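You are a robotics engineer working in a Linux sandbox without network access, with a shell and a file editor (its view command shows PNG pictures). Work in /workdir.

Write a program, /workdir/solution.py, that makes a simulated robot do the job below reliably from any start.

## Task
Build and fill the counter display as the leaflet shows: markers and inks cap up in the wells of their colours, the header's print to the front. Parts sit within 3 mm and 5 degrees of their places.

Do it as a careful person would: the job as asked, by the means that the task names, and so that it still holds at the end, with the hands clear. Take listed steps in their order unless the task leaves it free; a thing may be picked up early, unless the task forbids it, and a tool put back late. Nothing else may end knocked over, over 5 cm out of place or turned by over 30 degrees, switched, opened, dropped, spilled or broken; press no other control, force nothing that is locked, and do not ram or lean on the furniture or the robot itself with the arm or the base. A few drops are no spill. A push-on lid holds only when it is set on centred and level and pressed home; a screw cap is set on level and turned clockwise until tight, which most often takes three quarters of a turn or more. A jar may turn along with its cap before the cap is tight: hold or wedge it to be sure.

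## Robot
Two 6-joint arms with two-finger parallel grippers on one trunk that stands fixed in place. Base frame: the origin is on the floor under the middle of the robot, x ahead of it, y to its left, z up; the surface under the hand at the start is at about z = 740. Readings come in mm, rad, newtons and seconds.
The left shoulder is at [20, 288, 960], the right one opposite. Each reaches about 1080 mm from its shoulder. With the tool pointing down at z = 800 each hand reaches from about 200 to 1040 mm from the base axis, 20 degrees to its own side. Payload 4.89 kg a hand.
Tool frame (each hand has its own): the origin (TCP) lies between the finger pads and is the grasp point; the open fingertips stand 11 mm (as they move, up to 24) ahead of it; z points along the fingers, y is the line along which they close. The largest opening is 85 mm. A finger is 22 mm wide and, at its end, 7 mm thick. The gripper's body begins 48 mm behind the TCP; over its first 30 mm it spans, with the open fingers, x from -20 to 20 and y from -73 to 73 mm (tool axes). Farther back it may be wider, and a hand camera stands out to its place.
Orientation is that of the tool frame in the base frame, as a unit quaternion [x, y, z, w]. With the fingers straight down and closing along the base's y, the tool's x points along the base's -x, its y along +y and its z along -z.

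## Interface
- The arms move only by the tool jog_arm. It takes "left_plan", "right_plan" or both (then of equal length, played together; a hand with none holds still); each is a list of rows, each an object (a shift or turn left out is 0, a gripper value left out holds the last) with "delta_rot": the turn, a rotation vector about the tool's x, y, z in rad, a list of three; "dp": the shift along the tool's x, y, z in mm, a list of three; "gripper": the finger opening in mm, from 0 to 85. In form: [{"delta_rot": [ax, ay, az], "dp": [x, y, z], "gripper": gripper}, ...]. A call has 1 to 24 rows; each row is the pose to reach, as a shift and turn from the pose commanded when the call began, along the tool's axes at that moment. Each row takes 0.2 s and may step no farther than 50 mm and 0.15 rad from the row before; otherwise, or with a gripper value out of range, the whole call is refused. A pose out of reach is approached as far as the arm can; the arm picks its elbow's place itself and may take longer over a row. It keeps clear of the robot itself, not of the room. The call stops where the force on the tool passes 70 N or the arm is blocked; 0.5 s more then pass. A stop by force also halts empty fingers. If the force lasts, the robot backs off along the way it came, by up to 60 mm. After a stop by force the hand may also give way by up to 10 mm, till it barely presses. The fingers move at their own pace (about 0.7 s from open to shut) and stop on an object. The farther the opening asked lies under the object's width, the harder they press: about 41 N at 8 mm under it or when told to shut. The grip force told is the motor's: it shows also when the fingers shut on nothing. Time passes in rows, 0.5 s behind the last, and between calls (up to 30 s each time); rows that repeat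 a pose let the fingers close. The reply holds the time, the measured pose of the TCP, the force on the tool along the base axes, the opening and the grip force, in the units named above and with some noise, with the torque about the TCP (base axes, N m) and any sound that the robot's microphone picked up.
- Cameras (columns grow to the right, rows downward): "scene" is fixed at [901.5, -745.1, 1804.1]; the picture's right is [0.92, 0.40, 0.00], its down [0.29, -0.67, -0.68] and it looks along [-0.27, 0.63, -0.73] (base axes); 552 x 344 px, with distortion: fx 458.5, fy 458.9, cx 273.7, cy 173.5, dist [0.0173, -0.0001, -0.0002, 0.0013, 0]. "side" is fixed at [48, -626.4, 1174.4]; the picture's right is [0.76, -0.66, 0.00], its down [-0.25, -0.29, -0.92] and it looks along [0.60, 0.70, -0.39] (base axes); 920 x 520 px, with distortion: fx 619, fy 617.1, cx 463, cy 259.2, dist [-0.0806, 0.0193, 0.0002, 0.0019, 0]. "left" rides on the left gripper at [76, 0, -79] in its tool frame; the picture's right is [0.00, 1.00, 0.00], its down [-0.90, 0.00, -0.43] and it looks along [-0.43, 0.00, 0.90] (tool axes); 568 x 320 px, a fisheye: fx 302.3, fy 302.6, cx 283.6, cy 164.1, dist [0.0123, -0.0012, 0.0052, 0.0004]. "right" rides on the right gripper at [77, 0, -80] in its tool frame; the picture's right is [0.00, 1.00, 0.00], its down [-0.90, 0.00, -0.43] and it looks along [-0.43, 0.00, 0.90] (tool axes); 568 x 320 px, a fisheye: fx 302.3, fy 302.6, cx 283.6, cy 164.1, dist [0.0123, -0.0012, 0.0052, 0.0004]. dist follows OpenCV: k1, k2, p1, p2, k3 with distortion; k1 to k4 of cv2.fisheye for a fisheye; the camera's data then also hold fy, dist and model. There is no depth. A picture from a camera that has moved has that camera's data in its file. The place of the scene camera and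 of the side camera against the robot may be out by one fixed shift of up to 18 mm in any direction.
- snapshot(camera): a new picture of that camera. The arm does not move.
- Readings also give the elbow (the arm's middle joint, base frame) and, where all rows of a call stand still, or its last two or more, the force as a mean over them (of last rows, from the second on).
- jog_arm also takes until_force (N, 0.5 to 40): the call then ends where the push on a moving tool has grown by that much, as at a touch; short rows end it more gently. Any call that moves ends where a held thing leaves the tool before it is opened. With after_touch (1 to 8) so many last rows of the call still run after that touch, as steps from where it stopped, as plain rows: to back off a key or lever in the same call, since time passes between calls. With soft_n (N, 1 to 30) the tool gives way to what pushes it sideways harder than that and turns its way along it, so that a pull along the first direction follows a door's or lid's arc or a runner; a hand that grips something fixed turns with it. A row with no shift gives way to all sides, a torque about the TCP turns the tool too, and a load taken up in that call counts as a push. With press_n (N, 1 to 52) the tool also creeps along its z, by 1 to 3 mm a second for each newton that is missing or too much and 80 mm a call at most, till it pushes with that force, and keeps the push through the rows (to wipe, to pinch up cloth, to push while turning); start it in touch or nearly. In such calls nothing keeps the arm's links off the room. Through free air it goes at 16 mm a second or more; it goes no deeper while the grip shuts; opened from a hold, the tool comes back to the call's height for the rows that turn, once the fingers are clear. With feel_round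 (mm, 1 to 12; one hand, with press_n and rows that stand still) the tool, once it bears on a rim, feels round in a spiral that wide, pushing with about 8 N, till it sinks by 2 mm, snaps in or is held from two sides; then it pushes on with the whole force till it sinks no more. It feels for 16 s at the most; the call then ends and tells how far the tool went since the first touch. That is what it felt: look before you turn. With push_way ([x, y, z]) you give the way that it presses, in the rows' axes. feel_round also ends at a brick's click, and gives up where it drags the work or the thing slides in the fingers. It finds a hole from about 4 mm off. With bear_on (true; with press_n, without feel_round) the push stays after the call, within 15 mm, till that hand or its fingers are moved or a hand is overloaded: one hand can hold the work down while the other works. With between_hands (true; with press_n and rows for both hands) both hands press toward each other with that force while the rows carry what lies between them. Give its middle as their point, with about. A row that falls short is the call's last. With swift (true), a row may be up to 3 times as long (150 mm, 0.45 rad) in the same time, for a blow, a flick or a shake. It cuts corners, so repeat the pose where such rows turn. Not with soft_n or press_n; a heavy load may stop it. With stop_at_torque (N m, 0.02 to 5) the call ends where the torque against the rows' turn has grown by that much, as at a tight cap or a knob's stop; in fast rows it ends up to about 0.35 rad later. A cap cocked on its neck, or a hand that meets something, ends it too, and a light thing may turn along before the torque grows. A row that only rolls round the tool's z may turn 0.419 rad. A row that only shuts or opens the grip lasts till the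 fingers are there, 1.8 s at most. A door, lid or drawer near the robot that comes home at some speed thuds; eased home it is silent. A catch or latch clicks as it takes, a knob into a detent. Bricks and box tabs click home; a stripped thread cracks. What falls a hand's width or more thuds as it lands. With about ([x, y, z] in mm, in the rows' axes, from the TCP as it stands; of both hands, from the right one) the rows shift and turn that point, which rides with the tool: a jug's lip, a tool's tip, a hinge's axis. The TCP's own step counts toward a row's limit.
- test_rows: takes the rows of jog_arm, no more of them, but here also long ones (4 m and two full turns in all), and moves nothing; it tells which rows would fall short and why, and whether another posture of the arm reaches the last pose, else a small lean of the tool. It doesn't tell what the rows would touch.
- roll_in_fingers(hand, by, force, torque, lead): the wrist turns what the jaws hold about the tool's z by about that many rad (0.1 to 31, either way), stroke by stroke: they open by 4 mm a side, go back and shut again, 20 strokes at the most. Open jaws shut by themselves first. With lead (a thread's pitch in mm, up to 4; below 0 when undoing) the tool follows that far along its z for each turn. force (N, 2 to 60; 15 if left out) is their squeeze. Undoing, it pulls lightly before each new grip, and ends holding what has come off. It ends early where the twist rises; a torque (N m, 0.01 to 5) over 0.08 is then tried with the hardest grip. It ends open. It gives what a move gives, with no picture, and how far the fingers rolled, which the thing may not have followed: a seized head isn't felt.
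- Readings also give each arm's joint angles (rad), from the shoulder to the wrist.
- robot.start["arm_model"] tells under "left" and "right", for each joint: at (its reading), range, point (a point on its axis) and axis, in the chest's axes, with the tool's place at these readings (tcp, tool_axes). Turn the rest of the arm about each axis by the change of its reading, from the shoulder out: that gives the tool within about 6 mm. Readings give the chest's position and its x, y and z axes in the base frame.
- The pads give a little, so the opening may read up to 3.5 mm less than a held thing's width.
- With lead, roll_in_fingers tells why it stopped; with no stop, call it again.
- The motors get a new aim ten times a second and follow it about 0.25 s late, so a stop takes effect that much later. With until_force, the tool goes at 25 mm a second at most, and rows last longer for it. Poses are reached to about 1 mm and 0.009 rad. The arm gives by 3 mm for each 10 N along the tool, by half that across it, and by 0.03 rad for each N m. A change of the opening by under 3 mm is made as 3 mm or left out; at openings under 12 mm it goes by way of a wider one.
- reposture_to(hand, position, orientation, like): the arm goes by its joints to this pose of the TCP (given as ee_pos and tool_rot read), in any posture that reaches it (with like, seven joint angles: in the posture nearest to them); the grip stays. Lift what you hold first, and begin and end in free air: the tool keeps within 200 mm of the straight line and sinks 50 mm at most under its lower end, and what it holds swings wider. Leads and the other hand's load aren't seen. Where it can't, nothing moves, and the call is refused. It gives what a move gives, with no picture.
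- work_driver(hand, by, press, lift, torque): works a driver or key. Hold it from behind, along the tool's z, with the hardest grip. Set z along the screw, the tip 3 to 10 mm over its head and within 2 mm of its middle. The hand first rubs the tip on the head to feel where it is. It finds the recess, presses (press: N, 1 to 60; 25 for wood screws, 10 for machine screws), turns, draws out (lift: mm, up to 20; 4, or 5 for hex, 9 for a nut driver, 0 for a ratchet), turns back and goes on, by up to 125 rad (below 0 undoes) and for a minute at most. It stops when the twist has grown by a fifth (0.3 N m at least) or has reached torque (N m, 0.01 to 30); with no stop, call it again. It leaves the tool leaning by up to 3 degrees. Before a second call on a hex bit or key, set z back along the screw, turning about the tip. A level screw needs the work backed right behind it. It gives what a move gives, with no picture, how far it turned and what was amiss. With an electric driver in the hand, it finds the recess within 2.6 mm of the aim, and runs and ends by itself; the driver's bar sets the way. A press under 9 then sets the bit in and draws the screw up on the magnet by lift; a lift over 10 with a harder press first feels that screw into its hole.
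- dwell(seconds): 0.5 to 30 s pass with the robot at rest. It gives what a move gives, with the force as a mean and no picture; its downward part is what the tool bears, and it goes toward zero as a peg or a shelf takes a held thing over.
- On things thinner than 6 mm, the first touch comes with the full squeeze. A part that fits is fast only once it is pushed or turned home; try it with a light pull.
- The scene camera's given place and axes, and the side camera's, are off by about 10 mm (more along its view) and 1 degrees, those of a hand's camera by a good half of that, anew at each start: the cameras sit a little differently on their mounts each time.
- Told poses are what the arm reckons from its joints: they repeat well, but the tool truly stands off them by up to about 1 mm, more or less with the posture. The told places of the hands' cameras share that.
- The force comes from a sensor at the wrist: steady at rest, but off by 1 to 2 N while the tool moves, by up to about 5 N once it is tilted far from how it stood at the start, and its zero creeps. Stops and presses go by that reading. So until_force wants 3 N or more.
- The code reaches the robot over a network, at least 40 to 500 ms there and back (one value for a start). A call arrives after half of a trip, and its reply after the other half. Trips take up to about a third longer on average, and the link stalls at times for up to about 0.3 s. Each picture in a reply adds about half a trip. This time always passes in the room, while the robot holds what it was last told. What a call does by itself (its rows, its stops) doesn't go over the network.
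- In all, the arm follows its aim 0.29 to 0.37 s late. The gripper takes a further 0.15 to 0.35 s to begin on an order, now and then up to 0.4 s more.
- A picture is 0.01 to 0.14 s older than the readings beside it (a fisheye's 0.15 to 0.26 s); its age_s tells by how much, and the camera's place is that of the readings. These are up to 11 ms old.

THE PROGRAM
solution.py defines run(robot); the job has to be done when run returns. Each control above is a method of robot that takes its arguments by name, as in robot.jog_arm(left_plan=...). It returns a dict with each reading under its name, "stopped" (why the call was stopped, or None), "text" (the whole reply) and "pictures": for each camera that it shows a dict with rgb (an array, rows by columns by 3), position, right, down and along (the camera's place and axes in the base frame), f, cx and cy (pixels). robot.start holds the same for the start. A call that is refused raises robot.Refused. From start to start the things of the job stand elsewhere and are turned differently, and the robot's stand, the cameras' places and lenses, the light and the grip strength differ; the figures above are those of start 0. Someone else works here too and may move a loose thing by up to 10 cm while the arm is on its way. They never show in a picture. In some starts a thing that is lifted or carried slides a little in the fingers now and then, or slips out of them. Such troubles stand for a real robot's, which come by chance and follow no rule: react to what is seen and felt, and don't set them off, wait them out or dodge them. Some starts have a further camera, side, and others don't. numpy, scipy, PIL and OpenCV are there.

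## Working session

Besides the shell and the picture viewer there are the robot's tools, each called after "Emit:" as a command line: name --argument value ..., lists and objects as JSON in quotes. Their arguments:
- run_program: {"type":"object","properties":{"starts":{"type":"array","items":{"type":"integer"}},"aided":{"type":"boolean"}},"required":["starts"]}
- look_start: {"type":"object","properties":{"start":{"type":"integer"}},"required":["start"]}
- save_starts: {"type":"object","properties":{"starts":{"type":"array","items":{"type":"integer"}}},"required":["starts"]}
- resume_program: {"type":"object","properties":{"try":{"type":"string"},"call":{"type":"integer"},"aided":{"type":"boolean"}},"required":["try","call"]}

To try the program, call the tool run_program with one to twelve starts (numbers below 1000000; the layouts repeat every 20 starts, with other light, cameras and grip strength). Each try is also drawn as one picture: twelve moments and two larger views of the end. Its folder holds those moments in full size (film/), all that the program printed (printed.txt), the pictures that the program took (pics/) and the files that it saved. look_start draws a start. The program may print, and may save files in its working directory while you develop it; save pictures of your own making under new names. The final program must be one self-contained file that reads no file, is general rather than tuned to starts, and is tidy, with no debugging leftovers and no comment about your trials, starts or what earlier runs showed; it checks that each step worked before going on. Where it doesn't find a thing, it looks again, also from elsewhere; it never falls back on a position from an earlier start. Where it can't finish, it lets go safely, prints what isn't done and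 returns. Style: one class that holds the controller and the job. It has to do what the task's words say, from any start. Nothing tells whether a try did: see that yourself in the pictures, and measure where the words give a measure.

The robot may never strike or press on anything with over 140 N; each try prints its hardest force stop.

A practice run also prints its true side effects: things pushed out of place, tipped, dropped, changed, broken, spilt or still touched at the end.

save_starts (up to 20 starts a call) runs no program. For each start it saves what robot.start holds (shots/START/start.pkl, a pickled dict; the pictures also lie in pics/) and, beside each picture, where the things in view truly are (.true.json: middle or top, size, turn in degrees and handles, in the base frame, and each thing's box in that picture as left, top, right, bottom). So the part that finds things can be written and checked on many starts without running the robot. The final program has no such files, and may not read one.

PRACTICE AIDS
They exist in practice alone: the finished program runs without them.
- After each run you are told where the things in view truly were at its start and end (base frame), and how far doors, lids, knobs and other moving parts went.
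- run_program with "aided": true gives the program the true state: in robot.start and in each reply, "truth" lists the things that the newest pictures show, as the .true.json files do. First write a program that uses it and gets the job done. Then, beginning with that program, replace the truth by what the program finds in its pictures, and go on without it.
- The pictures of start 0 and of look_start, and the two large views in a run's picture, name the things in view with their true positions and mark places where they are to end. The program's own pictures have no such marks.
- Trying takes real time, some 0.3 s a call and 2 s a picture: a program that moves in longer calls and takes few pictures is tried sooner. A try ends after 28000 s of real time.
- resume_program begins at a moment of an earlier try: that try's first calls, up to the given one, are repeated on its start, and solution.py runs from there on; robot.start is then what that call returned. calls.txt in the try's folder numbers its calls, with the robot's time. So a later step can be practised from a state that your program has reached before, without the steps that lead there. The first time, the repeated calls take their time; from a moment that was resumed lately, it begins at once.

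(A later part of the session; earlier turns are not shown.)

```bash
cd /workdir && cat src/d_job.py
```

```text
    # ------------------------------------------------------------ knowing where things are

    def set_base(self, pose):
        for part in self.parts:
            if part.placed:
                part.pose = pose @ inverse(self.base.pose) @ part.pose
        self.base.pose = pose

    def fit_base(self, view, start, sigma):
        """The base's pose in a view, fitted with the parts in it as they stand at start."""
        known = self.base.pose
        self.set_base(start)
        found = self.fit(self.base, [view], start, sigma, reaches=(9, 6, 4, 2.5, 2))
        self.set_base(start if known is None else known)
        return found

    def find_base(self, hand):
        """Finds the base anywhere on the table. Returns the view and the pose fitted in it."""
        self.park(OTHER[hand])
        bridge = self.parts[2]
        for y, yaw in product((0, 150, -150), (0, -40, 40)):
            view = self.look(hand, (480, y, TABLE_Z), yaw * SIDE[hand], 18, 440)
            if view is None:
                continue
            starts = self.base_guesses(view)
            if bridge.placed:
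                stance = frame((0, 0, TABLE_Z + BRIDGE_SEAT))
                starts += [pose @ frame(yaw=spin) @ inverse(bridge.goal)
                           for pose, spin in product(self.guesses(bridge, [view], stance)[:8], bridge.spins)]
            found = max((self.fit_base(view, start, spread((10, 10, 15), (1, 1, 4))) for start in starts),
                        key=lambda fit: fit.merit)
            if found.share > 0.72 and found.count > 80:
                self.set_base(frame((*found.pose[:2, 3], TABLE_Z), yaw_of(found.pose)))
                return view, found.pose
        raise RuntimeError("the base is not to be seen")

    def calibrate(self, hand):
        """Measures how a hand's camera sits, from views of the base all round."""
        for _ in range(3):
            sightings = [self.find_base(hand)]
            for yaw, pitch, away in ((0, 15, 340), (-70, -5, 350), (-130, 15, 330), (-30, -15, 400), (60, 20, 330)):
                self.mount[hand], pose, _ = self.solve_mount(sightings)
                view = self.look(hand, apply(pose, BASE_TOP * UP), yaw * SIDE[hand], pitch, away)
                if view is not None:
                    found = self.fit_base(view, pose, spread((10, 10, 15), (1, 1, 4)))
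                    if found.share > 0.7:
                        sightings.append((view, found.pose))
            self.mount[hand], pose, worst = self.solve_mount(sightings)
            if len(sightings) > 4 and worst < 0.9:
                return self.set_base(pose)
            self.mount[hand] = np.eye(4)
        raise RuntimeError(f"the {hand} camera's views of the base don't agree")

    def find_leaflet(self, hand):
        """Finds the leaflet's stand behind the base, so that the hands keep off it."""
        spot = self.base.pose[:3, 3] + (230, 0, 40)
        views = [view for yaw in (-25, 25) if (view := self.look(hand, spot, yaw, -10, 560))]
        if views:
            self.leaflet = self.leaflet_block(views)

    def track_base(self, views):
        """Follows the base in the first view that shows it, and lines the others up with that one.

        Returns the views; none at all if the base isn't about where it was.
        """
        lined_up, tracked = [], False
        for view in views:
            level = frame((*self.base.pose[:2, 3], TABLE_Z), yaw_of(self.base.pose))
            found = self.fit_base(view, level, spread((4, 4, 0.7), (0.1, 0.1, 2)))
            if found.share > 0.62 and found.count > 40:
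                if tracked:
                    view = Record(**{**vars(view), "pose": self.base.pose @ inverse(found.pose) @ view.pose})
                else:
                    self.set_base(found.pose)
                tracked = True
            lined_up.append(view)
        return lined_up if tracked else []

    def find(self, part, anywhere=False):
        """Looks for a part round where it was last seen, or its like, and then all over the table."""
        if len(self.wide_views) > 1 and not anywhere and self.search(part, self.wide_views, False):
            return
        like = [other.seen for other in self.parts if other.kind == part.kind and other.seen is not None]
        first = part.seen if part.seen is not None else np.mean(like or [(540, 300 * SIDE[part.hand], 0)], axis=0)
        others = sorted(product((380, 620), (-400, -130, 130, 400)), key=lambda p: np.linalg.norm(first[:2] - p))
        for x, y in [first[:2]] + others:
            hand = self.hand_for(part, y)
            self.park(OTHER[hand])
            self.wide_views = []
            for yaw, pitch in ((0, -5), (-45, 10), (35, 10), (-90, 15)):
                view = self.look(hand, (x, y, TABLE_Z + 50), yaw * SIDE[hand], pitch, 400)
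                if view is None:
                    continue
                self.wide_views = self.wide_views[-2:] + [view]
                if len(self.wide_views) < 2:
                    continue
                if anywhere and self.confirm(part, self.track_base(self.wide_views) or self.wide_views):
                    return
                if self.search(part, self.wide_views, anywhere or len(self.wide_views) > 2):
                    return
        raise RuntimeError(f"the {part.name} is not to be seen")

    def follow(self, part, view):
        """Brings a loose part's pose up to date from a near view. The header shows only edge-on."""
        sigma = spread((0.3, 4, 0.5), (1, 0.2, 3)) if part.kind == "header" else spread((4, 4, 0.5), (0.5, 0.5, 3))
        found = self.best_fit(part, [view], [part.pose], sigma, frame(part.pose[:3, 3], yaw_of(part.pose)))
        if found is None:
            part.pose = None
            raise RuntimeError("it is not where it was")
        part.pose, part.seen = found.pose, found.pose[:3, 3]

    def measure_grip(self, views):
        """Fits how the held part sits in the fingers, where it may have slid down. Returns the fit."""
        load, tool = self.load, self.tool(self.load.hand)
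        axes, gripped = frame(tool[:3, 3], yaw_of(tool @ DOWN)), tool @ load.gripped
        sigma = spread((2 if len(views) > 1 else 0.4, 1.5, 2), (0.2, 0.4, 0.5))
        found = self.best_fit(load.part, views, [raised(gripped, -load.slid)], sigma, axes)
        if load.part.kind != "header" or len(views) > 1:
            other = self.best_fit(load.part, views, [raised(gripped, -slide) for slide in range(0, 44, 4)], sigma, axes)
            if other and other.share > 0.5 and other.count > 40 and (not found or other.merit > 1.15 * found.merit):
                found = other
        if found:
            load.in_hand, load.part.pose = inverse(tool) @ found.pose, found.pose
            load.slid = gripped[2, 3] - found.pose[2, 3]
        return found

    def centre_camera(self):
        """Trims a camera's mount until the held part shows midway between the fingers.

        Far things stay where they show, since the mount was measured on those.
        """
        load, near, far = self.load, 110, 370
        off = apply(load.in_hand, (0, 0, load.part.grip[0]))[1]
        turn = 0.7 * np.clip(off, -2, 2) / (far - near)
        self.mount[load.hand] = self.mount[load.hand] @ twist(np.array([-far * turn, 0, 0, 0, turn, 0]))

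    def confirm(self, part, views):
        """Whether the views show a part seated in its place rather than caught above it."""
        part.hidden, goal = 0, self.base.pose @ part.goal
        leans = np.linspace(-2.4, 2.4, 7) if part.kind == "header" else [0]
        seated = self.best_fit(part, views, [goal @ frame(roll=lean) for lean in leans],
                               spread((0.8, 0.8, 3), (1.5, 1.5, 0.7)))
        if seated is None:
            return False
        caught = part.kind != "header" and self.best_fit(part, views, [raised(goal, rise) for rise in (9, 18)],
                                                         spread((4, 4, 2), (4, 4, 2)))
        if caught and caught.merit > seated.merit and caught.pose[2, 3] > goal[2, 3] + 7:
            return False
        off = inverse(goal) @ seated.pose
        if np.linalg.norm(off[:2, 3]) < 2.7 and abs(off[2, 3]) < 5 and angle(off[:3, 2], UP) < 4:
            part.pose, part.placed = seated.pose, True
        return part.placed

    # ------------------------------------------------------------ choosing grips

    @staticmethod
    def hand_for(part, y):
        return part.hand if y * SIDE[part.hand] > -130 else OTHER[part.hand]

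    def best_pose(self, hand, part, poses):
        """Of tool poses, the one in reach with the most room and the least turn of the wrist."""
        body, obstacles, ranked = skin(hand_model(part.opening)), self.obstacles(hand, part), []
        for pose in poses:
            turn = abs(self.coordinates(hand, pose)[3] - self.middle_yaw(hand, pose))
            if turn < 170:
                points = apply(pose, body)
                gap = self.clearance(np.vstack([points, points + 30 * UP]), obstacles, 10)
                if gap > 0:
                    ranked.append(Record(pose=pose, cost=10 - gap + (turn / 80) ** 2))
        ranked.sort(key=lambda option: option.cost)
        return next((option for option in ranked if self.reachable(hand, option.pose)), None)

    def best_seat(self, hand, part, in_hand):
        """The best tool pose that puts a held part in its place."""
        goal = self.base.pose @ part.goal
        return self.best_pose(hand, part, [goal @ frame(yaw=spin) @ inverse(in_hand) for spin in part.spins])

    @staticmethod
    def grasps(part, yaw, pitch):
        """Tool poses on a part, high enough to keep the fingers off what it lies on."""
        upright = part.pose[2, 2] > 0.9
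        pose = part.pose if upright else spun(part, part.pose, np.cross(UP, part.pose[:3, 2]))
        fingers = np.vstack([piece.corners for piece in hand_model(part.width)[4:]])
        floor = max(TABLE_Z, apply(pose, part.skin)[:, 2].min() - (20 if upright else 0))
        for spin in part.spins:
            tool = pose @ frame(yaw=spin) @ frame((0, 0, part.grip[0]), yaw, pitch) @ DOWN
            if angle(tool[:3, 2], -UP) < 48 and abs(tool[2, 1]) < 0.2:
                yield raised(tool, max(0, floor + 1.5 - apply(tool, fingers)[:, 2].min()))

    def choose_grasp(self, part):
        """The hand and the tool pose with which a part can best be both taken and put in its place."""
        _, yaws, favoured = part.grip
        upright = part.pose[2, 2] > 0.9
        pitches = [favoured + d for d in (0, -10, 10, 20, -20, 40)] if upright else [-45, 45, -60, 60, -75, 75]
        first = self.hand_for(part, part.pose[1, 3])
        for hand in (first, OTHER[first]):
            self.park(OTHER[hand])
            options = []
            for order, pitch in enumerate(pitches):
                for yaw in yaws:
                    grasp = self.best_pose(hand, part, self.grasps(part, yaw, pitch))
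                    seat = grasp and self.best_seat(hand, part, self.in_hand(part, grasp.pose))
                    if seat:
                        options.append(Record(pose=grasp.pose, cost=grasp.cost + seat.cost + order))
                if any(option.cost < 12 + order for option in options):
                    break
            if options:
                return hand, min(options, key=lambda option: option.cost).pose
        part.pose = None
        raise RuntimeError("there is no room to take it")

    @staticmethod
    def in_hand(part, tool):
        return inverse(tool) @ spun(part, part.pose, tool[:3, 1])

    # ------------------------------------------------------------ taking and placing

    def grip(self, part):
        """Closes a hand on a part, looking again on the way down."""
        hand, grasp = self.choose_grasp(part)
        planned = self.in_hand(part, grasp)

        def look_again():
            self.follow(part, self.snapshot(hand))
            pose = spun(part, part.pose, grasp[:3, 1])
            if part.kind == "header":
                # Gripped at a lean, it would bind in its slot.
                pose = pose @ frame(roll=-np.degrees(pose[2, 1]))
            return pose @ inverse(planned)

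        self.set_fingers(hand, part.opening)
        self.travel(hand, raised(grasp, 110))
        for rise in (48, 0):
            target = raised(look_again(), rise)
            self.line_up(hand, target)
            if self.move(hand, target, step=5, touch=7) and self.tool(hand)[2, 3] > target[2, 3] + 3:
                part.pose = None
                raise RuntimeError("the fingers met something")
        target, free_force = look_again(), self.force(hand)
        if np.linalg.norm((target - self.tool(hand))[:2, 3]) > 4:
            raise RuntimeError("it has moved")
        self.wide_views = []
        self.set_fingers(hand, max(0, part.width - 9))
        if not max(1, part.width - 5) < self.opening(hand) < part.width + 4:
            part.pose = None
            raise RuntimeError("the fingers did not close on it")
        # The pads have centred and squared the part; the rest of the miss stays.
        miss = untwist(inverse(target) @ self.tool(hand)) * (1, 0, 1, 0, 1, 0)
        in_hand = inverse(twist(miss)) @ planned
        self.load = Record(hand=hand, part=part, gripped=in_hand, in_hand=in_hand, slid=0.0,
                           taken_at=self.tool(hand), opening=self.opening(hand), free_force=free_force)
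        part.hidden = 0

    def lift(self):
        """Draws the held part out of its holder, giving way sideways where it binds."""
        load, hand = self.load, self.load.hand
        for _ in range(5):
            push = (self.force(hand) - load.free_force) * (1, 1, 0)
            if np.linalg.norm(push) > 1.5:
                self.move(hand, frame(1.5 * unit(push) + 0.15 * push) @ self.tool(hand))
            load.taken_at = at_height(self.tool(hand), load.taken_at[2, 3])
            if not self.move(hand, raised(load.taken_at, 40), step=5, touch=15):
                break
        else:
            raise RuntimeError("it sticks in its holder")
        found = self.measure_grip([self.snapshot(hand)])
        if load.slid > 12:
            raise RuntimeError("it has slid in the fingers")
        if found and found.share > 0.55:
            self.centre_camera()

    def release(self):
        """Opens the fingers and draws the hand up. Returns a view from before and one from after that."""
        load, self.load = self.load, None
        self.set_fingers(load.hand, load.part.opening)
        near = self.snapshot(load.hand)
        load.part.seen, load.part.pose = load.part.pose[:3, 3], None
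        self.move(load.hand, raised(self.tool(load.hand), 55), step=12)
        return [near, self.snapshot(load.hand)]

    def put_back(self):
        """Sets the held part down where it was taken from."""
        load, hand = self.load, self.load.hand
        if np.linalg.norm((load.taken_at - self.tool(hand))[:2, 3]) > 12:
            self.travel(hand, raised(load.taken_at, 60))
        for offset in OFFSETS:
            target = load.taken_at @ frame(offset)
            self.line_up(hand, target)
            self.move(hand, raised(target, -4), step=2.5, touch=13)
            if self.tool(hand)[2, 3] < target[2, 3] + load.slid + 6 or offset == OFFSETS[-1]:
                break
            self.move(hand, raised(self.tool(hand), 7), step=4)
        self.release()

    def post_watcher(self, hand):
        """Sets the other hand's camera where it sees the held part from the side."""
        watcher, goal = OTHER[hand], self.base.pose @ self.load.part.goal
        yaws = [-SIDE[watcher] * yaw for yaw in (30, 50, 70, 90, 110, 130)]
        across = {yaw: abs(np.sin(np.radians(yaw - yaw_of(self.tool(hand))))) for yaw in yaws}
        for yaw, pitch in product(sorted(yaws, key=across.get, reverse=True), (-28, -15)):
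            if self.look(watcher, apply(goal, 60 * UP), yaw, pitch, 450) is not None:
                return [watcher]
        return []

    def sight(self, cameras):
        """Measures the base and the held part in the same pictures. False if the base has moved off."""
        views = self.track_base([self.snapshot(camera) for camera in cameras])
        if views:
            self.measure_grip(views)
        return bool(views)

    def withdraw(self, rise, free_force):
        """Draws the held part back after a miss. If the base comes along, sets it down and lets go."""
        hand = self.load.hand
        self.move(hand, raised(self.tool(hand), rise), step=4)
        if self.force(hand)[2] < free_force - 2:
            self.move(hand, raised(self.tool(hand), -rise - 8), step=2.5, touch=20)
            self.release()
            raise RuntimeError("it has jammed")

    def insert(self, spin, cameras):
        """Lowers the held part into its place, feeling for the opening. False if the base has moved off."""
        load, hand, part = self.load, self.load.hand, self.load.part

        def seat():
            return self.base.pose @ part.goal @ spin @ inverse(load.in_hand)

        def height():
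            return self.tool(hand)[2, 3] - seat()[2, 3]

        if not self.sight(cameras):
            return False
        rim = part.rims[-1]
        self.line_up(hand, seat(), load.in_hand[:3, 3])
        self.move(hand, raised(seat(), rim + 5), step=5, touch=8)
        for attempt, offset in enumerate(OFFSETS[:1] + OFFSETS):
            if not self.sight(cameras):
                return False
            if height() < rim + 2:
                self.move(hand, raised(self.tool(hand), rim + 5 - height()), step=4)
            target = seat() @ frame(offset)
            self.line_up(hand, target, load.in_hand[:3, 3])
            free_force = self.force(hand)[2]
            self.move(hand, raised(target, -6 - max(0, load.slid)), step=2.5, touch=13)
            # A marker would only pivot in the fingers if it were moved round on a rim.
            if height() > 4 and attempt and part.kind != "marker":
                self.feel_for_opening(hand)
            if height() < 4:
                return True
            rim = min((rim for rim in part.rims if rim > height() - 5), default=height())
            self.withdraw(max(5, rim + 6 - height()), free_force)
        raise RuntimeError("it does not go in")

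    def place(self):
        """Carries the held part over its place, seats it, lets go and checks it."""
        load, hand, part = self.load, self.load.hand, self.load.part
        for attempt in range(3):
            seat = self.best_seat(hand, part, load.in_hand)
            if seat is None:
                raise RuntimeError("there is no room to put it in")
            goal = self.base.pose @ part.goal
            tops = [apply(other.pose, other.skin)[:, 2].max() for other in self.parts if other.placed]
            hover = raised(seat.pose, max(tops, default=TABLE_Z + BASE_TOP) + 35 - goal[2, 3])
            self.travel(hand, hover)
            if self.tool(hand)[2, 3] > hover[2, 3] + 20:
                self.move(hand, hover, step=12)
            cameras = [hand] + (self.post_watcher(hand) if attempt or part.kind == "header" else [])
            if self.insert(inverse(goal) @ seat.pose @ load.in_hand, cameras):
                break
            self.move(hand, raised(self.tool(hand), 80), step=10)
            self.find_base(OTHER[hand])
            self.park(OTHER[hand])
        else:
            raise RuntimeError("the base does not stay put")
        self.let_go(1)

    def let_go(self, side):
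        """Releases the seated part and checks it.

        The header tips against a wall of its slot, and tips least if its foot is at that same
        wall: so it is first shifted to one side (1 or -1).
        """
        hand, part = self.load.hand, self.load.part
        self.track_base([self.snapshot(hand)])
        if part.kind == "header":
            target = self.base.pose @ part.goal @ frame((0, 2.5 * side, 0)) @ inverse(self.load.in_hand)
            self.move(hand, raised(self.tool(hand), 8), step=4)
            self.line_up(hand, target)
            self.move(hand, raised(self.tool(hand), -14), step=2, touch=6)
        if not self.confirm(part, self.release()):
            raise RuntimeError("it does not show in its place")

    def straighten(self, part):
        """Takes hold of the placed header again as long as it leans too far in its slot."""
        for side in (-1, 1, -1):
            if abs((inverse(self.base.pose) @ part.pose)[1, 2]) > np.radians(1.25):
                part.placed = False
                self.grip(part)
                self.let_go(side)

    # ------------------------------------------------------------ the job

    def clear_hands(self):
        """After a mishap: sets down what is held, opens the fingers a little and draws the hands up."""
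        if self.load:
            self.put_back()
        for hand in SIDE:
            if self.tool(hand)[2, 3] < SAFE_Z - 5:
                self.set_fingers(hand, min(85, self.opening(hand) + 16))
                self.move(hand, at_height(self.tool(hand), SAFE_Z), step=15)

    def install(self, part):
        """Brings one part to its place, looking for it anew after whatever goes wrong."""
        for attempt in range(6):
            try:
                if attempt:
                    self.clear_hands()
                if part.pose is None:
                    self.find(part, anywhere=attempt > 0)
                if not part.placed:
                    self.grip(part)
                    self.lift()
                    self.place()
                if part.kind == "header":
                    self.straighten(part)
                return
            except (RuntimeError, self.robot.Refused) as trouble:
                print(f"{part.name}: {trouble}")
        raise RuntimeError(f"the {part.name} could not be put in")

    def build(self):
        try:
            for hand in ("right", "left"):
                self.calibrate(hand)
                if self.leaflet is None:
                    self.find_leaflet(hand)
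                self.wide_views = []
                for part in self.parts:
                    if part.hand == hand:
                        self.find(part)
            for part in self.parts:
                self.install(part)
        except (RuntimeError, self.robot.Refused) as trouble:
            print(f"Stopped: {trouble}")
        for step in (self.clear_hands, lambda: self.park("right"), lambda: self.park("left")):
            try:
                step()
            except (RuntimeError, self.robot.Refused) as trouble:
                print(f"While clearing the hands: {trouble}")
        missing = [part.name for part in self.parts if not part.placed]
        print(f"Not done: {', '.join(missing)}" if missing else "The display is built and filled.")


def run(robot):
    DisplayBuilder(robot).build()
```

Emit:
run_program --starts '[17,42,100,101,103,105,107,108,110,112,114,115]' --aided true

```text
start 17: the program ran to its end; ended at 991 s after 550 calls; force stops 0; side effects: none; picture: runs/014_start17/film.png
truly, at the start (base frame, mm): white display base middle [572.0, 41.0, 752.0], turned 115.0 degrees; teal side cheek middle [570.0, 395.0, 783.0], turned -90.0 degrees; teal side cheek middle [570.0, 305.0, 783.0], turned -90.0 degrees; printed header board middle [618.0, 350.0, 844.0], turned -90.0 degrees; teal marker bridge middle [430.0, 355.0, 759.0], turned -90.0 degrees; black refill marker middle [613.0, -240.0, 811.0], turned -90.0 degrees; blue refill marker middle [558.0, -295.0, 811.0], turned -90.0 degrees; green refill marker middle [558.0, -185.0, 811.0], turned -90.0 degrees; orange refill marker middle [613.0, -295.0, 811.0], turned -90.0 degrees; red refill marker middle [613.0, -185.0, 811.0], turned -90.0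 degrees; purple refill marker middle [558.0, -240.0, 811.0], turned -90.0 degrees; black ink refill middle [448.0, -309.0, 777.0], turned -88.0 degrees; blue ink refill middle [444.0, -189.0, 777.0], turned -88.0 degrees; red ink refill middle [446.0, -249.0, 777.0], turned -88.0 degrees; ink bottle tray middle [446.0, -249.0, 746.0], turned -88.0 degrees; leaflet middle [829.0, -33.0, 873.0], turned -94.0 degrees
truly, at the end (base frame, mm): white display base middle [572.0, 41.0, 752.0], turned 115.0 degrees; teal side cheek middle [515.0, 140.0, 785.0], turned -155.0 degrees; teal side cheek middle [611.0, -67.0, 785.0], turned -155.0 degrees; printed header board middle [520.0, 17.0, 846.0], turned 115.0 degrees; teal marker bridge middle [563.0, 36.0, 815.0], turned 115.0 degrees; black refill marker middle [599.0, -41.0, 813.0], turned -110.0 degrees; blue refill marker middle [584.0, -10.0, 813.0], turned 55.0 degrees; green refill marker middle [570.0, 20.0, 813.0], turned -34.0 degrees; orange refill marker middle [555.0, 52.0, 813.0], turned 11.0 degrees; red refill marker middle [542.0, 82.0, 813.0], turned -4.0 degrees; purple refill marker middle [527.0, 114.0, 813.0], turned 10.0 degrees; black ink refill middle [633.0, 3.0, 779.0], turned 87.0 degrees; blue ink refill middle [609.0, 57.0, 779.0], turned 113.0 degrees; red ink refill middle [583.0, 112.0, 779.0], turned 106.0 degrees; ink bottle tray middle [446.0, -249.0, 746.0], turned -88.0 degrees
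header tries 1 lean1.1
The display is built and filled.

start 42: the program ran to its end; ended at 848 s after 585 calls; force stops 0; side effects: none; picture: runs/014_start42/film.png
truly, at the start (base frame, mm): white display base middle [525.0, -81.0, 752.0], turned 127.0 degrees; teal side cheek middle [620.0, 295.0, 783.0], turned -90.0 degrees; teal side cheek middle [620.0, 205.0, 783.0], turned -90.0 degrees; printed header board middle [668.0, 250.0, 844.0], turned -90.0 degrees; teal marker bridge middle [480.0, 255.0, 759.0], turned -90.0 degrees; black refill marker middle [662.0, -340.0, 811.0], turned -90.0 degrees; blue refill marker middle [607.0, -395.0, 811.0], turned -90.0 degrees; green refill marker middle [607.0, -285.0, 811.0], turned -90.0 degrees; orange refill marker middle [662.0, -395.0, 811.0], turned -90.0 degrees; red refill marker middle [662.0, -285.0, 811.0], turned -90.0 degrees; purple refill marker middle [607.0, -340.0, 811.0], turned -90.0 degrees; black ink refill middle [495.0, -457.0, 777.0], turned -87.0 degrees; blue ink refill middle [490.0, -337.0, 777.0], turned -87.0 degrees; red ink refill middle [492.0, -397.0, 777.0], turned -87.0 degrees; ink bottle tray middle [492.0, -397.0, 746.0], turned -87.0 degrees
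truly, at the end (base frame, mm): white display base middle [526.0, -81.0, 752.0], turned 127.0 degrees; teal side cheek middle [586.0, -178.0, 785.0], turned -143.0 degrees; teal side cheek middle [449.0, 4.0, 785.0], turned -143.0 degrees; printed header board middle [480.0, -115.0, 846.0], turned 127.0 degrees; teal marker bridge middle [518.0, -87.0, 815.0], turned -53.0 degrees; black refill marker middle [569.0, -154.0, 813.0], turned -38.0 degrees; blue refill marker middle [549.0, -126.0, 813.0], turned -83.0 degrees; green refill marker middle [528.0, -99.0, 813.0], turned -173.0 degrees; orange refill marker middle [507.0, -74.0, 813.0], turned -113.0 degrees; red refill marker middle [485.0, -46.0, 813.0], turned -128.0 degrees; purple refill marker middle [465.0, -19.0, 813.0], turned -128.0 degrees; black ink refill middle [595.0, -104.0, 779.0], turned 180.0 degrees; blue ink refill middle [557.0, -56.0, 779.0], turned 135.0 degrees; red ink refill middle [521.0, -9.0, 779.0], turned 149.0 degrees; ink bottle tray middle [492.0, -397.0, 746.0], turned -87.0 degrees
header tries 2 slid4 slid8 slid9 lean-2.3 lean-1.6 lean0.5
The display is built and filled.

start 100: the program ran to its end; ended at 885 s after 548 calls; force stops 0; side effects: none; picture: runs/014_start100/film.png
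truly, at the start (base frame, mm): white display base middle [553.0, 16.0, 752.0], turned -50.0 degrees; teal side cheek middle [620.0, 395.0, 783.0], turned -90.0 degrees; teal side cheek middle [620.0, 305.0, 783.0], turned -90.0 degrees; printed header board middle [668.0, 350.0, 844.0], turned -90.0 degrees; teal marker bridge middle [480.0, 355.0, 759.0], turned -90.0 degrees; black refill marker middle [662.0, -240.0, 811.0], turned -90.0 degrees; blue refill marker middle [607.0, -295.0, 811.0], turned -90.0 degrees; green refill marker middle [607.0, -185.0, 811.0], turned -90.0 degrees; orange refill marker middle [662.0, -295.0, 811.0], turned -90.0 degrees; red refill marker middle [662.0, -185.0, 811.0], turned -90.0 degrees; purple refill marker middle [607.0, -240.0, 811.0], turned -90.0 degrees; black ink refill middle [445.0, -344.0, 777.0], turned -97.0 degrees; blue ink refill middle [459.0, -224.0, 777.0], turned -97.0 degrees; red ink refill middle [452.0, -284.0, 777.0], turned -97.0 degrees; ink bottle tray middle [452.0, -284.0, 746.0], turned -97.0 degrees; leaflet middle [863.0, 157.0, 873.0], turned -101.0 degrees
truly, at the end (base frame, mm): white display base middle [553.0, 16.0, 752.0], turned -50.0 degrees; teal side cheek middle [487.0, 109.0, 785.0], turned -140.0 degrees; teal side cheek middle [635.0, -64.0, 785.0], turned -140.0 degrees; printed header board middle [597.0, 53.0, 846.0], turned -50.0 degrees; teal marker bridge middle [560.0, 23.0, 815.0], turned 130.0 degrees; black refill marker middle [506.0, 87.0, 813.0], turned -95.0 degrees; blue refill marker middle [527.0, 62.0, 813.0], turned -80.0 degrees; green refill marker middle [549.0, 35.0, 813.0], turned -170.0 degrees; orange refill marker middle [571.0, 10.0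, 813.0], turned -124.0 degrees; red refill marker middle [593.0, -15.0, 813.0], turned -140.0 degrees; purple refill marker middle [616.0, -43.0, 813.0], turned -125.0 degrees; black ink refill middle [484.0, 37.0, 779.0], turned -56.0 degrees; blue ink refill middle [522.0, -9.0, 779.0], turned -47.0 degrees; red ink refill middle [562.0, -55.0, 779.0], turned -57.0 degrees; ink bottle tray middle [452.0, -284.0, 746.0], turned -97.0 degrees
first cheek tries 1 slid7
bridge tries 1 slid4
green marker tries 4
header tries 1 lean1.0
The display is built and filled.

start 101: the program ran to its end; ended at 1042 s after 659 calls; force stops 0; side effects: none; picture: runs/014_start101/film.png
truly, at the start (base frame, mm): white display base middle [459.0, -69.0, 752.0], turned 91.0 degrees; teal side cheek middle [570.0, 295.0, 783.0], turned -90.0 degrees; teal side cheek middle [570.0, 205.0, 783.0], turned -90.0 degrees; printed header board middle [618.0, 250.0, 844.0], turned -90.0 degrees; teal marker bridge middle [430.0, 255.0, 759.0], turned -90.0 degrees; black refill marker middle [612.0, -340.0, 811.0], turned -90.0 degrees; blue refill marker middle [557.0, -395.0, 811.0], turned -90.0 degrees; green refill marker middle [557.0, -285.0, 811.0], turned -90.0 degrees; orange refill marker middle [612.0, -395.0, 811.0], turned -90.0 degrees; red refill marker middle [612.0, -285.0, 811.0], turned -90.0 degrees; purple refill marker middle [557.0, -340.0, 811.0], turned -90.0 degrees; black ink refill middle [466.0, -386.0, 777.0], turned -63.0 degrees; blue ink refill middle [411.0, -279.0, 777.0], turned -63.0 degrees; red ink refill middle [439.0, -332.0, 777.0], turned -63.0 degrees; ink bottle tray middle [439.0, -332.0, 746.0], turned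 -63.0 degrees; leaflet middle [771.0, -175.0, 873.0], turned -82.0 degrees
truly, at the end (base frame, mm): white display base middle [459.0, -69.0, 752.0], turned 91.0 degrees; teal side cheek middle [452.0, -183.0, 785.0], turned -179.0 degrees; teal side cheek middle [447.0, 45.0, 785.0], turned -179.0 degrees; printed header board middle [401.0, -71.0, 846.0], turned 91.0 degrees; teal marker bridge middle [449.0, -70.0, 815.0], turned -89.0 degrees; black refill marker middle [450.0, -155.0, 813.0], turned -29.0 degrees; blue refill marker middle [449.0, -121.0, 813.0], turned 32.0 degrees; green refill marker middle [449.0, -87.0, 813.0], turned 31.0 degrees; orange refill marker middle [448.0, -51.0, 813.0], turned 1.0 degrees; red refill marker middle [449.0, -18.0, 813.0], turned -14.0 degrees; purple refill marker middle [448.0, 15.0, 813.0], turned -13.0 degrees; black ink refill middle [500.0, -128.0, 779.0], turned 137.0 degrees; blue ink refill middle [498.0, -68.0, 779.0], turned 119.0 degrees; red ink refill middle [497.0, -8.0, 779.0], turned 123.0 degrees; ink bottle tray middle [439.0, -332.0, 746.0], turned -63.0 degrees
second cheek: it is not where it was
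header tries 2 feel-16 lean2.1 lean-2.4 lean1.0
The display is built and filled.

start 103: the program ran to its end; ended at 834 s after 533 calls; force stops 0; side effects: none; picture: runs/014_start103/film.png
truly, at the start (base frame, mm): white display base middle [588.0, -49.0, 752.0], turned -167.0 degrees; teal side cheek middle [670.0, 245.0, 783.0], turned -90.0 degrees; teal side cheek middle [670.0, 155.0, 783.0], turned -90.0 degrees; printed header board middle [718.0, 200.0, 844.0], turned -90.0 degrees; teal marker bridge middle [530.0, 205.0, 759.0], turned -90.0 degrees; black refill marker middle [713.0, -390.0, 811.0], turned -90.0 degrees; blue refill marker middle [658.0, -445.0, 811.0], turned -90.0 degrees; green refill marker middle [658.0, -335.0, 811.0], turned -90.0 degrees; orange refill marker middle [713.0, -445.0, 811.0], turned -90.0 degrees; red refill marker middle [713.0, -335.0, 811.0], turned -90.0 degrees; purple refill marker middle [658.0, -390.0, 811.0], turned -90.0 degrees; black ink refill middle [578.0, -380.0, 777.0], turned -53.0 degrees; blue ink refill middle [506.0, -284.0, 777.0], turned -53.0 degrees; red ink refill middle [542.0, -332.0, 777.0], turned -53.0 degrees; ink bottle tray middle [542.0, -332.0, 746.0], turned -53.0 degrees
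truly, at the end (base frame, mm): white display base middle [588.0, -50.0, 752.0], turned -167.0 degrees; teal side cheek middle [702.0, -35.0, 785.0], turned -77.0 degrees; teal side cheek middle [479.0, -84.0, 785.0], turned -77.0 degrees; printed header board middle [718.0, 200.0, 844.0], turned -90.0 degrees; teal marker bridge middle [590.0, -60.0, 815.0], turned 13.0 degrees; black refill marker middle [672.0, -41.0, 813.0], turned -17.0 degrees; blue refill marker middle [639.0, -49.0, 813.0], turned -16.0 degrees; green refill marker middle [606.0, -56.0, 813.0], turned -12.0 degrees; orange refill marker middle [572.0, -63.0, 813.0], turned -48.0 degrees; red refill marker middle [540.0, -71.0, 813.0], turned -62.0 degrees; purple refill marker middle [663.0, -414.0, 785.0], turned 84.0 degrees; black ink refill middle [578.0, -380.0, 777.0], turned -53.0 degrees; blue ink refill middle [506.0, -284.0, 777.0], turned -53.0 degrees; red ink refill middle [542.0, -332.0, 777.0], turned -53.0 degrees; ink bottle tray middle [542.0, -332.0, 746.0], turned -53.0 degrees
purple marker: it does not go in
purple marker: it slipped out of the fingers
purple marker: there is no room to take it
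purple marker: there is no room to take it
purple marker: there is no room to take it
purple marker: there is no room to take it
Stopped: the purple marker could not be put in
Not done: purple marker, black ink, blue ink, red ink, header

start 105: the program ran to its end; ended at 808 s after 549 calls; force stops 0; side effects: none; picture: runs/014_start105/film.png
truly, at the start (base frame, mm): white display base middle [505.0, -39.0, 752.0], turned 17.0 degrees; teal side cheek middle [620.0, 295.0, 783.0], turned -90.0 degrees; teal side cheek middle [620.0, 205.0, 783.0], turned -90.0 degrees; printed header board middle [668.0, 250.0, 844.0], turned -90.0 degrees; teal marker bridge middle [480.0, 255.0, 759.0], turned -90.0 degrees; black refill marker middle [663.0, -340.0, 811.0], turned -90.0 degrees; blue refill marker middle [608.0, -395.0, 811.0], turned -90.0 degrees; green refill marker middle [608.0, -285.0, 811.0], turned -90.0 degrees; orange refill marker middle [663.0, -395.0, 811.0], turned -90.0 degrees; red refill marker middle [663.0, -285.0, 811.0], turned -90.0 degrees; purple refill marker middle [608.0, -340.0, 811.0], turned -90.0 degrees; black ink refill middle [535.0, -392.0, 777.0], turned -93.0 degrees; blue ink refill middle [541.0, -272.0, 777.0], turned -93.0 degrees; red ink refill middle [538.0, -332.0, 777.0], turned -93.0 degrees; ink bottle tray middle [538.0, -332.0, 746.0], turned -93.0 degrees; leaflet middle [909.0, -12.0, 873.0], turned -86.0 degrees
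truly, at the end (base frame, mm): white display base middle [505.0, -39.0, 752.0], turned 17.0 degrees; teal side cheek middle [393.0, -63.0, 785.0], turned -73.0 degrees; teal side cheek middle [612.0, 3.0, 785.0], turned -73.0 degrees; printed header board middle [489.0, 16.0, 846.0], turned 17.0 degrees; teal marker bridge middle [502.0, -30.0, 815.0], turned 17.0 degrees; black refill marker middle [420.0, -54.0, 813.0], turned -14.0 degrees; blue refill marker middle [453.0, -45.0, 813.0], turned -13.0 degrees; green refill marker middle [485.0, -35.0, 813.0], turned -103.0 degrees; orange refill marker middle [518.0, -25.0, 813.0], turned -43.0 degrees; red refill marker middle [550.0, -15.0, 813.0], turned -58.0 degrees; purple refill marker middle [584.0, -5.0, 813.0], turned -57.0 degrees; black ink refill middle [459.0, -94.0, 779.0], turned 12.0 degrees; blue ink refill middle [516.0, -77.0, 779.0], turned 20.0 degrees; red ink refill middle [574.0, -59.0, 779.0], turned 19.0 degrees; ink bottle tray middle [538.0, -332.0, 746.0], turned -93.0 degrees
header tries 1 lean0.8
The display is built and filled.

start 107: the program ran to its end; ended at 686 s after 493 calls; force stops 0; side effects: none; picture: runs/014_start107/film.png
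truly, at the start (base frame, mm): white display base middle [508.0, -111.0, 752.0], turned -162.0 degrees; teal side cheek middle [620.0, 295.0, 783.0], turned -90.0 degrees; teal side cheek middle [620.0, 205.0, 783.0], turned -90.0 degrees; printed header board middle [668.0, 250.0, 844.0], turned -90.0 degrees; teal marker bridge middle [480.0, 255.0, 759.0], turned -90.0 degrees; black refill marker middle [662.0, -340.0, 811.0], turned -90.0 degrees; blue refill marker middle [607.0, -395.0, 811.0], turned -90.0 degrees; green refill marker middle [607.0, -285.0, 811.0], turned -90.0 degrees; orange refill marker middle [662.0, -395.0, 811.0], turned -90.0 degrees; red refill marker middle [662.0, -285.0, 811.0], turned -90.0 degrees; purple refill marker middle [607.0, -340.0, 811.0], turned -90.0 degrees; black ink refill middle [449.0, -401.0, 777.0], turned -98.0 degrees; blue ink refill middle [465.0, -282.0, 777.0], turned -98.0 degrees; red ink refill middle [457.0, -341.0, 777.0], turned -98.0 degrees; ink bottle tray middle [457.0, -341.0, 746.0], turned -98.0 degrees; leaflet middle [819.0, -157.0, 873.0], turned -87.0 degrees
truly, at the end (base frame, mm): white display base middle [508.0, -111.0, 752.0], turned -162.0 degrees; teal side cheek middle [620.0, -85.0, 785.0], turned -72.0 degrees; teal side cheek middle [403.0, -156.0, 785.0], turned -72.0 degrees; printed header board middle [668.0, 250.0, 844.0], turned -90.0 degrees; teal marker bridge middle [511.0, -121.0, 815.0], turned 18.0 degrees; black refill marker middle [591.0, -95.0, 813.0], turned -27.0 degrees; blue refill marker middle [559.0, -106.0, 813.0], turned -27.0 degrees; green refill marker middle [527.0, -116.0, 813.0], turned -117.0 degrees; orange refill marker middle [494.0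, -126.0, 813.0], turned -57.0 degrees; red refill marker middle [462.0, -136.0, 813.0], turned -72.0 degrees; purple refill marker middle [536.0, -339.0, 772.0], turned -93.0 degrees; black ink refill middle [449.0, -401.0, 777.0], turned -98.0 degrees; blue ink refill middle [465.0, -282.0, 777.0], turned -98.0 degrees; red ink refill middle [454.0, -342.0, 777.0], turned -97.0 degrees; ink bottle tray middle [457.0, -341.0, 746.0], turned -98.0 degrees
purple marker: it does not go in
purple marker: there is no room to take it
purple marker: there is no room to take it
purple marker: there is no room to take it
purple marker: it is not where it was
purple marker: there is no room to take it
Stopped: the purple marker could not be put in
Not done: purple marker, black ink, blue ink, red ink, header

start 108: the program ran to its end; ended at 1091 s after 608 calls; force stops 0; side effects: none; picture: runs/014_start108/film.png
truly, at the start (base frame, mm): white display base middle [516.0, 21.0, 752.0], turned 86.0 degrees; teal side cheek middle [620.0, 345.0, 783.0], turned -90.0 degrees; teal side cheek middle [620.0, 255.0, 783.0], turned -90.0 degrees; printed header board middle [668.0, 300.0, 844.0], turned -90.0 degrees; teal marker bridge middle [480.0, 305.0, 759.0], turned -90.0 degrees; black refill marker middle [662.0, -290.0, 811.0], turned -90.0 degrees; blue refill marker middle [607.0, -345.0, 811.0], turned -90.0 degrees; green refill marker middle [607.0, -235.0, 811.0], turned -90.0 degrees; orange refill marker middle [662.0, -345.0, 811.0], turned -90.0 degrees; red refill marker middle [662.0, -235.0, 811.0], turned -90.0 degrees; purple refill marker middle [607.0, -290.0, 811.0], turned -90.0 degrees; black ink refill middle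 [522.0, -316.0, 777.0], turned -94.0 degrees; blue ink refill middle [530.0, -197.0, 777.0], turned -94.0 degrees; red ink refill middle [526.0, -256.0, 777.0], turned -94.0 degrees; ink bottle tray middle [526.0, -256.0, 746.0], turned -94.0 degrees; leaflet middle [891.0, -28.0, 873.0], turned -100.0 degrees
truly, at the end (base frame, mm): white display base middle [516.0, 21.0, 752.0], turned 86.0 degrees; teal side cheek middle [497.0, -92.0, 785.0], turned 176.0 degrees; teal side cheek middle [514.0, 135.0, 785.0], turned 176.0 degrees; printed header board middle [459.0, 25.0, 846.0], turned 86.0 degrees; teal marker bridge middle [505.0, 21.0, 815.0], turned 85.0 degrees; black refill marker middle [498.0, -63.0, 813.0], turned -20.0 degrees; blue refill marker middle [501.0, -30.0, 813.0], turned 26.0 degrees; green refill marker middle [503.0, 4.0, 813.0], turned -64.0 degrees; orange refill marker middle [506.0, 38.0, 813.0], turned -19.0 degrees; red refill marker middle [509.0, 71.0, 813.0], turned -20.0 degrees; purple refill marker middle [512.0, 106.0, 813.0], turned -20.0 degrees; black ink refill middle [550.0, -42.0, 779.0], turned 72.0 degrees; blue ink refill middle [556.0, 18.0, 779.0], turned 92.0 degrees; red ink refill middle [560.0, 78.0, 779.0], turned 76.0 degrees; ink bottle tray middle [526.0, -256.0, 746.0], turned -94.0 degrees
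header tries 1 lean1.3 lean-2.3 lean0.7
The display is built and filled.

start 110: the program ran to its end; ended at 869 s after 574 calls; force stops 0; side effects: none; picture: runs/014_start110/film.png
truly, at the start (base frame, mm): white display base middle [500.0, 26.0, 752.0], turned -23.0 degrees; teal side cheek middle [570.0, 345.0, 783.0], turned -90.0 degrees; teal side cheek middle [570.0, 255.0, 783.0], turned -90.0 degrees; printed header board middle [618.0, 300.0, 844.0], turned -90.0 degrees; teal marker bridge middle [430.0, 305.0, 759.0], turned -90.0 degrees; black refill marker middle [613.0, -290.0, 811.0], turned -90.0 degrees; blue refill marker middle [558.0, -345.0, 811.0], turned -90.0 degrees; green refill marker middle [558.0, -235.0, 811.0], turned -90.0 degrees; orange refill marker middle [613.0, -345.0, 811.0], turned -90.0 degrees; red refill marker middle [613.0, -235.0, 811.0], turned -90.0 degrees; purple refill marker middle [558.0, -290.0, 811.0], turned -90.0 degrees; black ink refill middle [443.0, -357.0, 777.0], turned -97.0 degrees; blue ink refill middle [458.0, -238.0, 777.0], turned -97.0 degrees; red ink refill middle [451.0, -297.0, 777.0], turned -97.0 degrees; ink bottle tray middle [451.0, -297.0, 746.0], turned -97.0 degrees; leaflet middle [802.0, -91.0, 873.0], turned -94.0 degrees
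truly, at the end (base frame, mm): white display base middle [500.0, 26.0, 752.0], turned -23.0 degrees; teal side cheek middle [609.0, -9.0, 785.0], turned -113.0 degrees; teal side cheek middle [399.0, 80.0, 785.0], turned -113.0 degrees; printed header board middle [521.0, 77.0, 846.0], turned -23.0 degrees; teal marker bridge middle [504.0, 36.0, 815.0], turned 157.0 degrees; black refill marker middle [425.0, 70.0, 813.0], turned -8.0 degrees; blue refill marker middle [456.0, 55.0, 813.0], turned -54.0 degrees; green refill marker middle [488.0, 42.0, 813.0], turned -143.0 degrees; orange refill marker middle [519.0, 30.0, 813.0], turned -98.0 degrees; red refill marker middle [550.0, 16.0, 813.0], turned -99.0 degrees; purple refill marker middle [582.0, 2.0, 813.0], turned -98.0 degrees; black ink refill middle [429.0, 14.0, 779.0], turned -30.0 degrees; blue ink refill middle [484.0, -9.0, 779.0], turned -20.0 degrees; red ink refill middle [539.0, -33.0, 779.0], turned -31.0 degrees; ink bottle tray middle [451.0, -297.0, 746.0], turned -97.0 degrees
header tries 1 push2 lean2.2 lean-1.2
The display is built and filled.

start 112: the program ran to its end; ended at 767 s after 542 calls; force stops 0; side effects: none; picture: runs/014_start112/film.png
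truly, at the start (base frame, mm): white display base middle [483.0, 57.0, 752.0], turned -48.0 degrees; teal side cheek middle [570.0, 395.0, 783.0], turned -90.0 degrees; teal side cheek middle [570.0, 305.0, 783.0], turned -90.0 degrees; printed header board middle [618.0, 350.0, 844.0], turned -90.0 degrees; teal marker bridge middle [430.0, 355.0, 759.0], turned -90.0 degrees; black refill marker middle [613.0, -240.0, 811.0], turned -90.0 degrees; blue refill marker middle [558.0, -295.0, 811.0], turned -90.0 degrees; green refill marker middle [558.0, -185.0, 811.0], turned -90.0 degrees; orange refill marker middle [613.0, -295.0, 811.0], turned -90.0 degrees; red refill marker middle [613.0, -185.0, 811.0], turned -90.0 degrees; purple refill marker middle [558.0, -240.0, 811.0], turned -90.0 degrees; black ink refill middle [445.0, -274.0, 777.0], turned -97.0 degrees; blue ink refill middle [460.0, -155.0, 777.0], turned -97.0 degrees; red ink refill middle [453.0, -214.0, 777.0], turned -97.0 degrees; ink bottle tray middle [453.0, -214.0, 746.0], turned -97.0 degrees; leaflet middle [795.0, 29.0, 873.0], turned -88.0 degrees
truly, at the end (base frame, mm): white display base middle [483.0, 57.0, 752.0], turned -49.0 degrees; teal side cheek middle [415.0, 149.0, 785.0], turned -139.0 degrees; teal side cheek middle [566.0, -22.0, 785.0], turned -139.0 degrees; printed header board middle [526.0, 95.0, 846.0], turned -49.0 degrees; teal marker bridge middle [490.0, 63.0, 815.0], turned 132.0 degrees; black refill marker middle [434.0, 127.0, 813.0], turned -94.0 degrees; blue refill marker middle [456.0, 101.0, 813.0], turned -78.0 degrees; green refill marker middle [478.0, 77.0, 813.0], turned -168.0 degrees; orange refill marker middle [501.0, 51.0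, 813.0], turned -108.0 degrees; red refill marker middle [523.0, 26.0, 813.0], turned -139.0 degrees; purple refill marker middle [546.0, -1.0, 813.0], turned -109.0 degrees; black ink refill middle [413.0, 76.0, 779.0], turned -57.0 degrees; blue ink refill middle [453.0, 30.0, 779.0], turned -95.0 degrees; red ink refill middle [493.0, -14.0, 779.0], turned -65.0 degrees; ink bottle tray middle [453.0, -214.0, 746.0], turned -97.0 degrees
header tries 1 lean0.9
The display is built and filled.

start 114: the program ran to its end; ended at 1031 s after 547 calls; force stops 0; side effects: none; picture: runs/014_start114/film.png
truly, at the start (base frame, mm): white display base middle [555.0, -39.0, 752.0], turned 126.0 degrees; teal side cheek middle [570.0, 295.0, 783.0], turned -90.0 degrees; teal side cheek middle [570.0, 205.0, 783.0], turned -90.0 degrees; printed header board middle [618.0, 250.0, 844.0], turned -90.0 degrees; teal marker bridge middle [430.0, 255.0, 759.0], turned -90.0 degrees; black refill marker middle [612.0, -340.0, 811.0], turned -90.0 degrees; blue refill marker middle [557.0, -395.0, 811.0], turned -90.0 degrees; green refill marker middle [557.0, -285.0, 811.0], turned -90.0 degrees; orange refill marker middle [612.0, -395.0, 811.0], turned -90.0 degrees; red refill marker middle [612.0, -285.0, 811.0], turned -90.0 degrees; purple refill marker middle [557.0, -340.0, 811.0], turned -90.0 degrees; black ink refill middle [364.0, -385.0, 777.0], turned -91.0 degrees; blue ink refill middle [366.0, -265.0, 777.0], turned -91.0 degrees; red ink refill middle [365.0, -325.0, 777.0], turned -91.0 degrees; leaflet middle [855.0, -61.0, 873.0], turned -94.0 degrees; ink bottle tray middle [365.0, -325.0, 746.0], turned -91.0 degrees
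truly, at the end (base frame, mm): white display base middle [555.0, -39.0, 752.0], turned 126.0 degrees; teal side cheek middle [615.0, -137.0, 785.0], turned -144.0 degrees; teal side cheek middle [480.0, 47.0, 785.0], turned -144.0 degrees; printed header board middle [509.0, -74.0, 846.0], turned 126.0 degrees; teal marker bridge middle [547.0, -46.0, 815.0], turned -54.0 degrees; black refill marker middle [596.0, -114.0, 813.0], turned -23.0 degrees; blue refill marker middle [576.0, -87.0, 813.0], turned -83.0 degrees; green refill marker middle [556.0, -59.0, 813.0], turned -84.0 degrees; orange refill marker middle [537.0, -31.0, 813.0], turned -113.0 degrees; red refill marker middle [516.0, -4.0, 813.0], turned -130.0 degrees; purple refill marker middle [496.0, 23.0, 813.0], turned -129.0 degrees; black ink refill middle [624.0, -65.0, 779.0], turned 176.0 degrees; blue ink refill middle [588.0, -16.0, 779.0], turned 135.0 degrees; red ink refill middle [553.0, 33.0, 779.0], turned 155.0 degrees; ink bottle tray middle [365.0, -325.0, 746.0], turned -91.0 degrees
first cheek: it does not show in its place
header tries 1 lean0.6
The display is built and filled.

start 115: the program ran to its end; ended at 861 s after 566 calls; force stops 0; side effects: none; picture: runs/014_start115/film.png
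truly, at the start (base frame, mm): white display base middle [500.0, 47.0, 752.0], turned 45.0 degrees; teal side cheek middle [570.0, 395.0, 783.0], turned -90.0 degrees; teal side cheek middle [570.0, 305.0, 783.0], turned -90.0 degrees; printed header board middle [618.0, 350.0, 844.0], turned -90.0 degrees; teal marker bridge middle [430.0, 355.0, 759.0], turned -90.0 degrees; black refill marker middle [613.0, -240.0, 811.0], turned -90.0 degrees; blue refill marker middle [558.0, -295.0, 811.0], turned -90.0 degrees; green refill marker middle [558.0, -185.0, 811.0], turned -90.0 degrees; orange refill marker middle [613.0, -295.0, 811.0], turned -90.0 degrees; red refill marker middle [613.0, -185.0, 811.0], turned -90.0 degrees; purple refill marker middle [558.0, -240.0, 811.0], turned -90.0 degrees; black ink refill middle [386.0, -315.0, 777.0], turned -112.0 degrees; blue ink refill middle [431.0, -204.0, 777.0], turned -112.0 degrees; red ink refill middle [409.0, -260.0, 777.0], turned -112.0 degrees; leaflet middle [804.0, 68.0, 873.0], turned -102.0 degrees; ink bottle tray middle [409.0, -260.0, 746.0], turned -112.0 degrees
truly, at the end (base frame, mm): white display base middle [500.0, 47.0, 752.0], turned 45.0 degrees; teal side cheek middle [572.0, 135.0, 785.0], turned -45.0 degrees; teal side cheek middle [412.0, -27.0, 785.0], turned -45.0 degrees; printed header board middle [459.0, 87.0, 846.0], turned 45.0 degrees; teal marker bridge middle [492.0, 53.0, 815.0], turned -135.0 degrees; black refill marker middle [433.0, -8.0, 813.0], turned -105.0 degrees; blue refill marker middle [456.0, 18.0, 813.0], turned -14.0 degrees; green refill marker middle [479.0, 42.0, 813.0], turned -104.0 degrees; orange refill marker middle [503.0, 66.0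, 813.0], turned -60.0 degrees; red refill marker middle [527.0, 90.0, 813.0], turned -73.0 degrees; purple refill marker middle [551.0, 114.0, 813.0], turned -59.0 degrees; black ink refill middle [486.0, -25.0, 779.0], turned 29.0 degrees; blue ink refill middle [528.0, 18.0, 779.0], turned -3.0 degrees; red ink refill middle [571.0, 62.0, 779.0], turned 18.0 degrees; ink bottle tray middle [409.0, -260.0, 746.0], turned -112.0 degrees
first cheek tries 1 slid4
bridge: it slipped out of the fingers
red marker tries 1 slid4
header tries 1 lean0.7
The display is built and filled.
```

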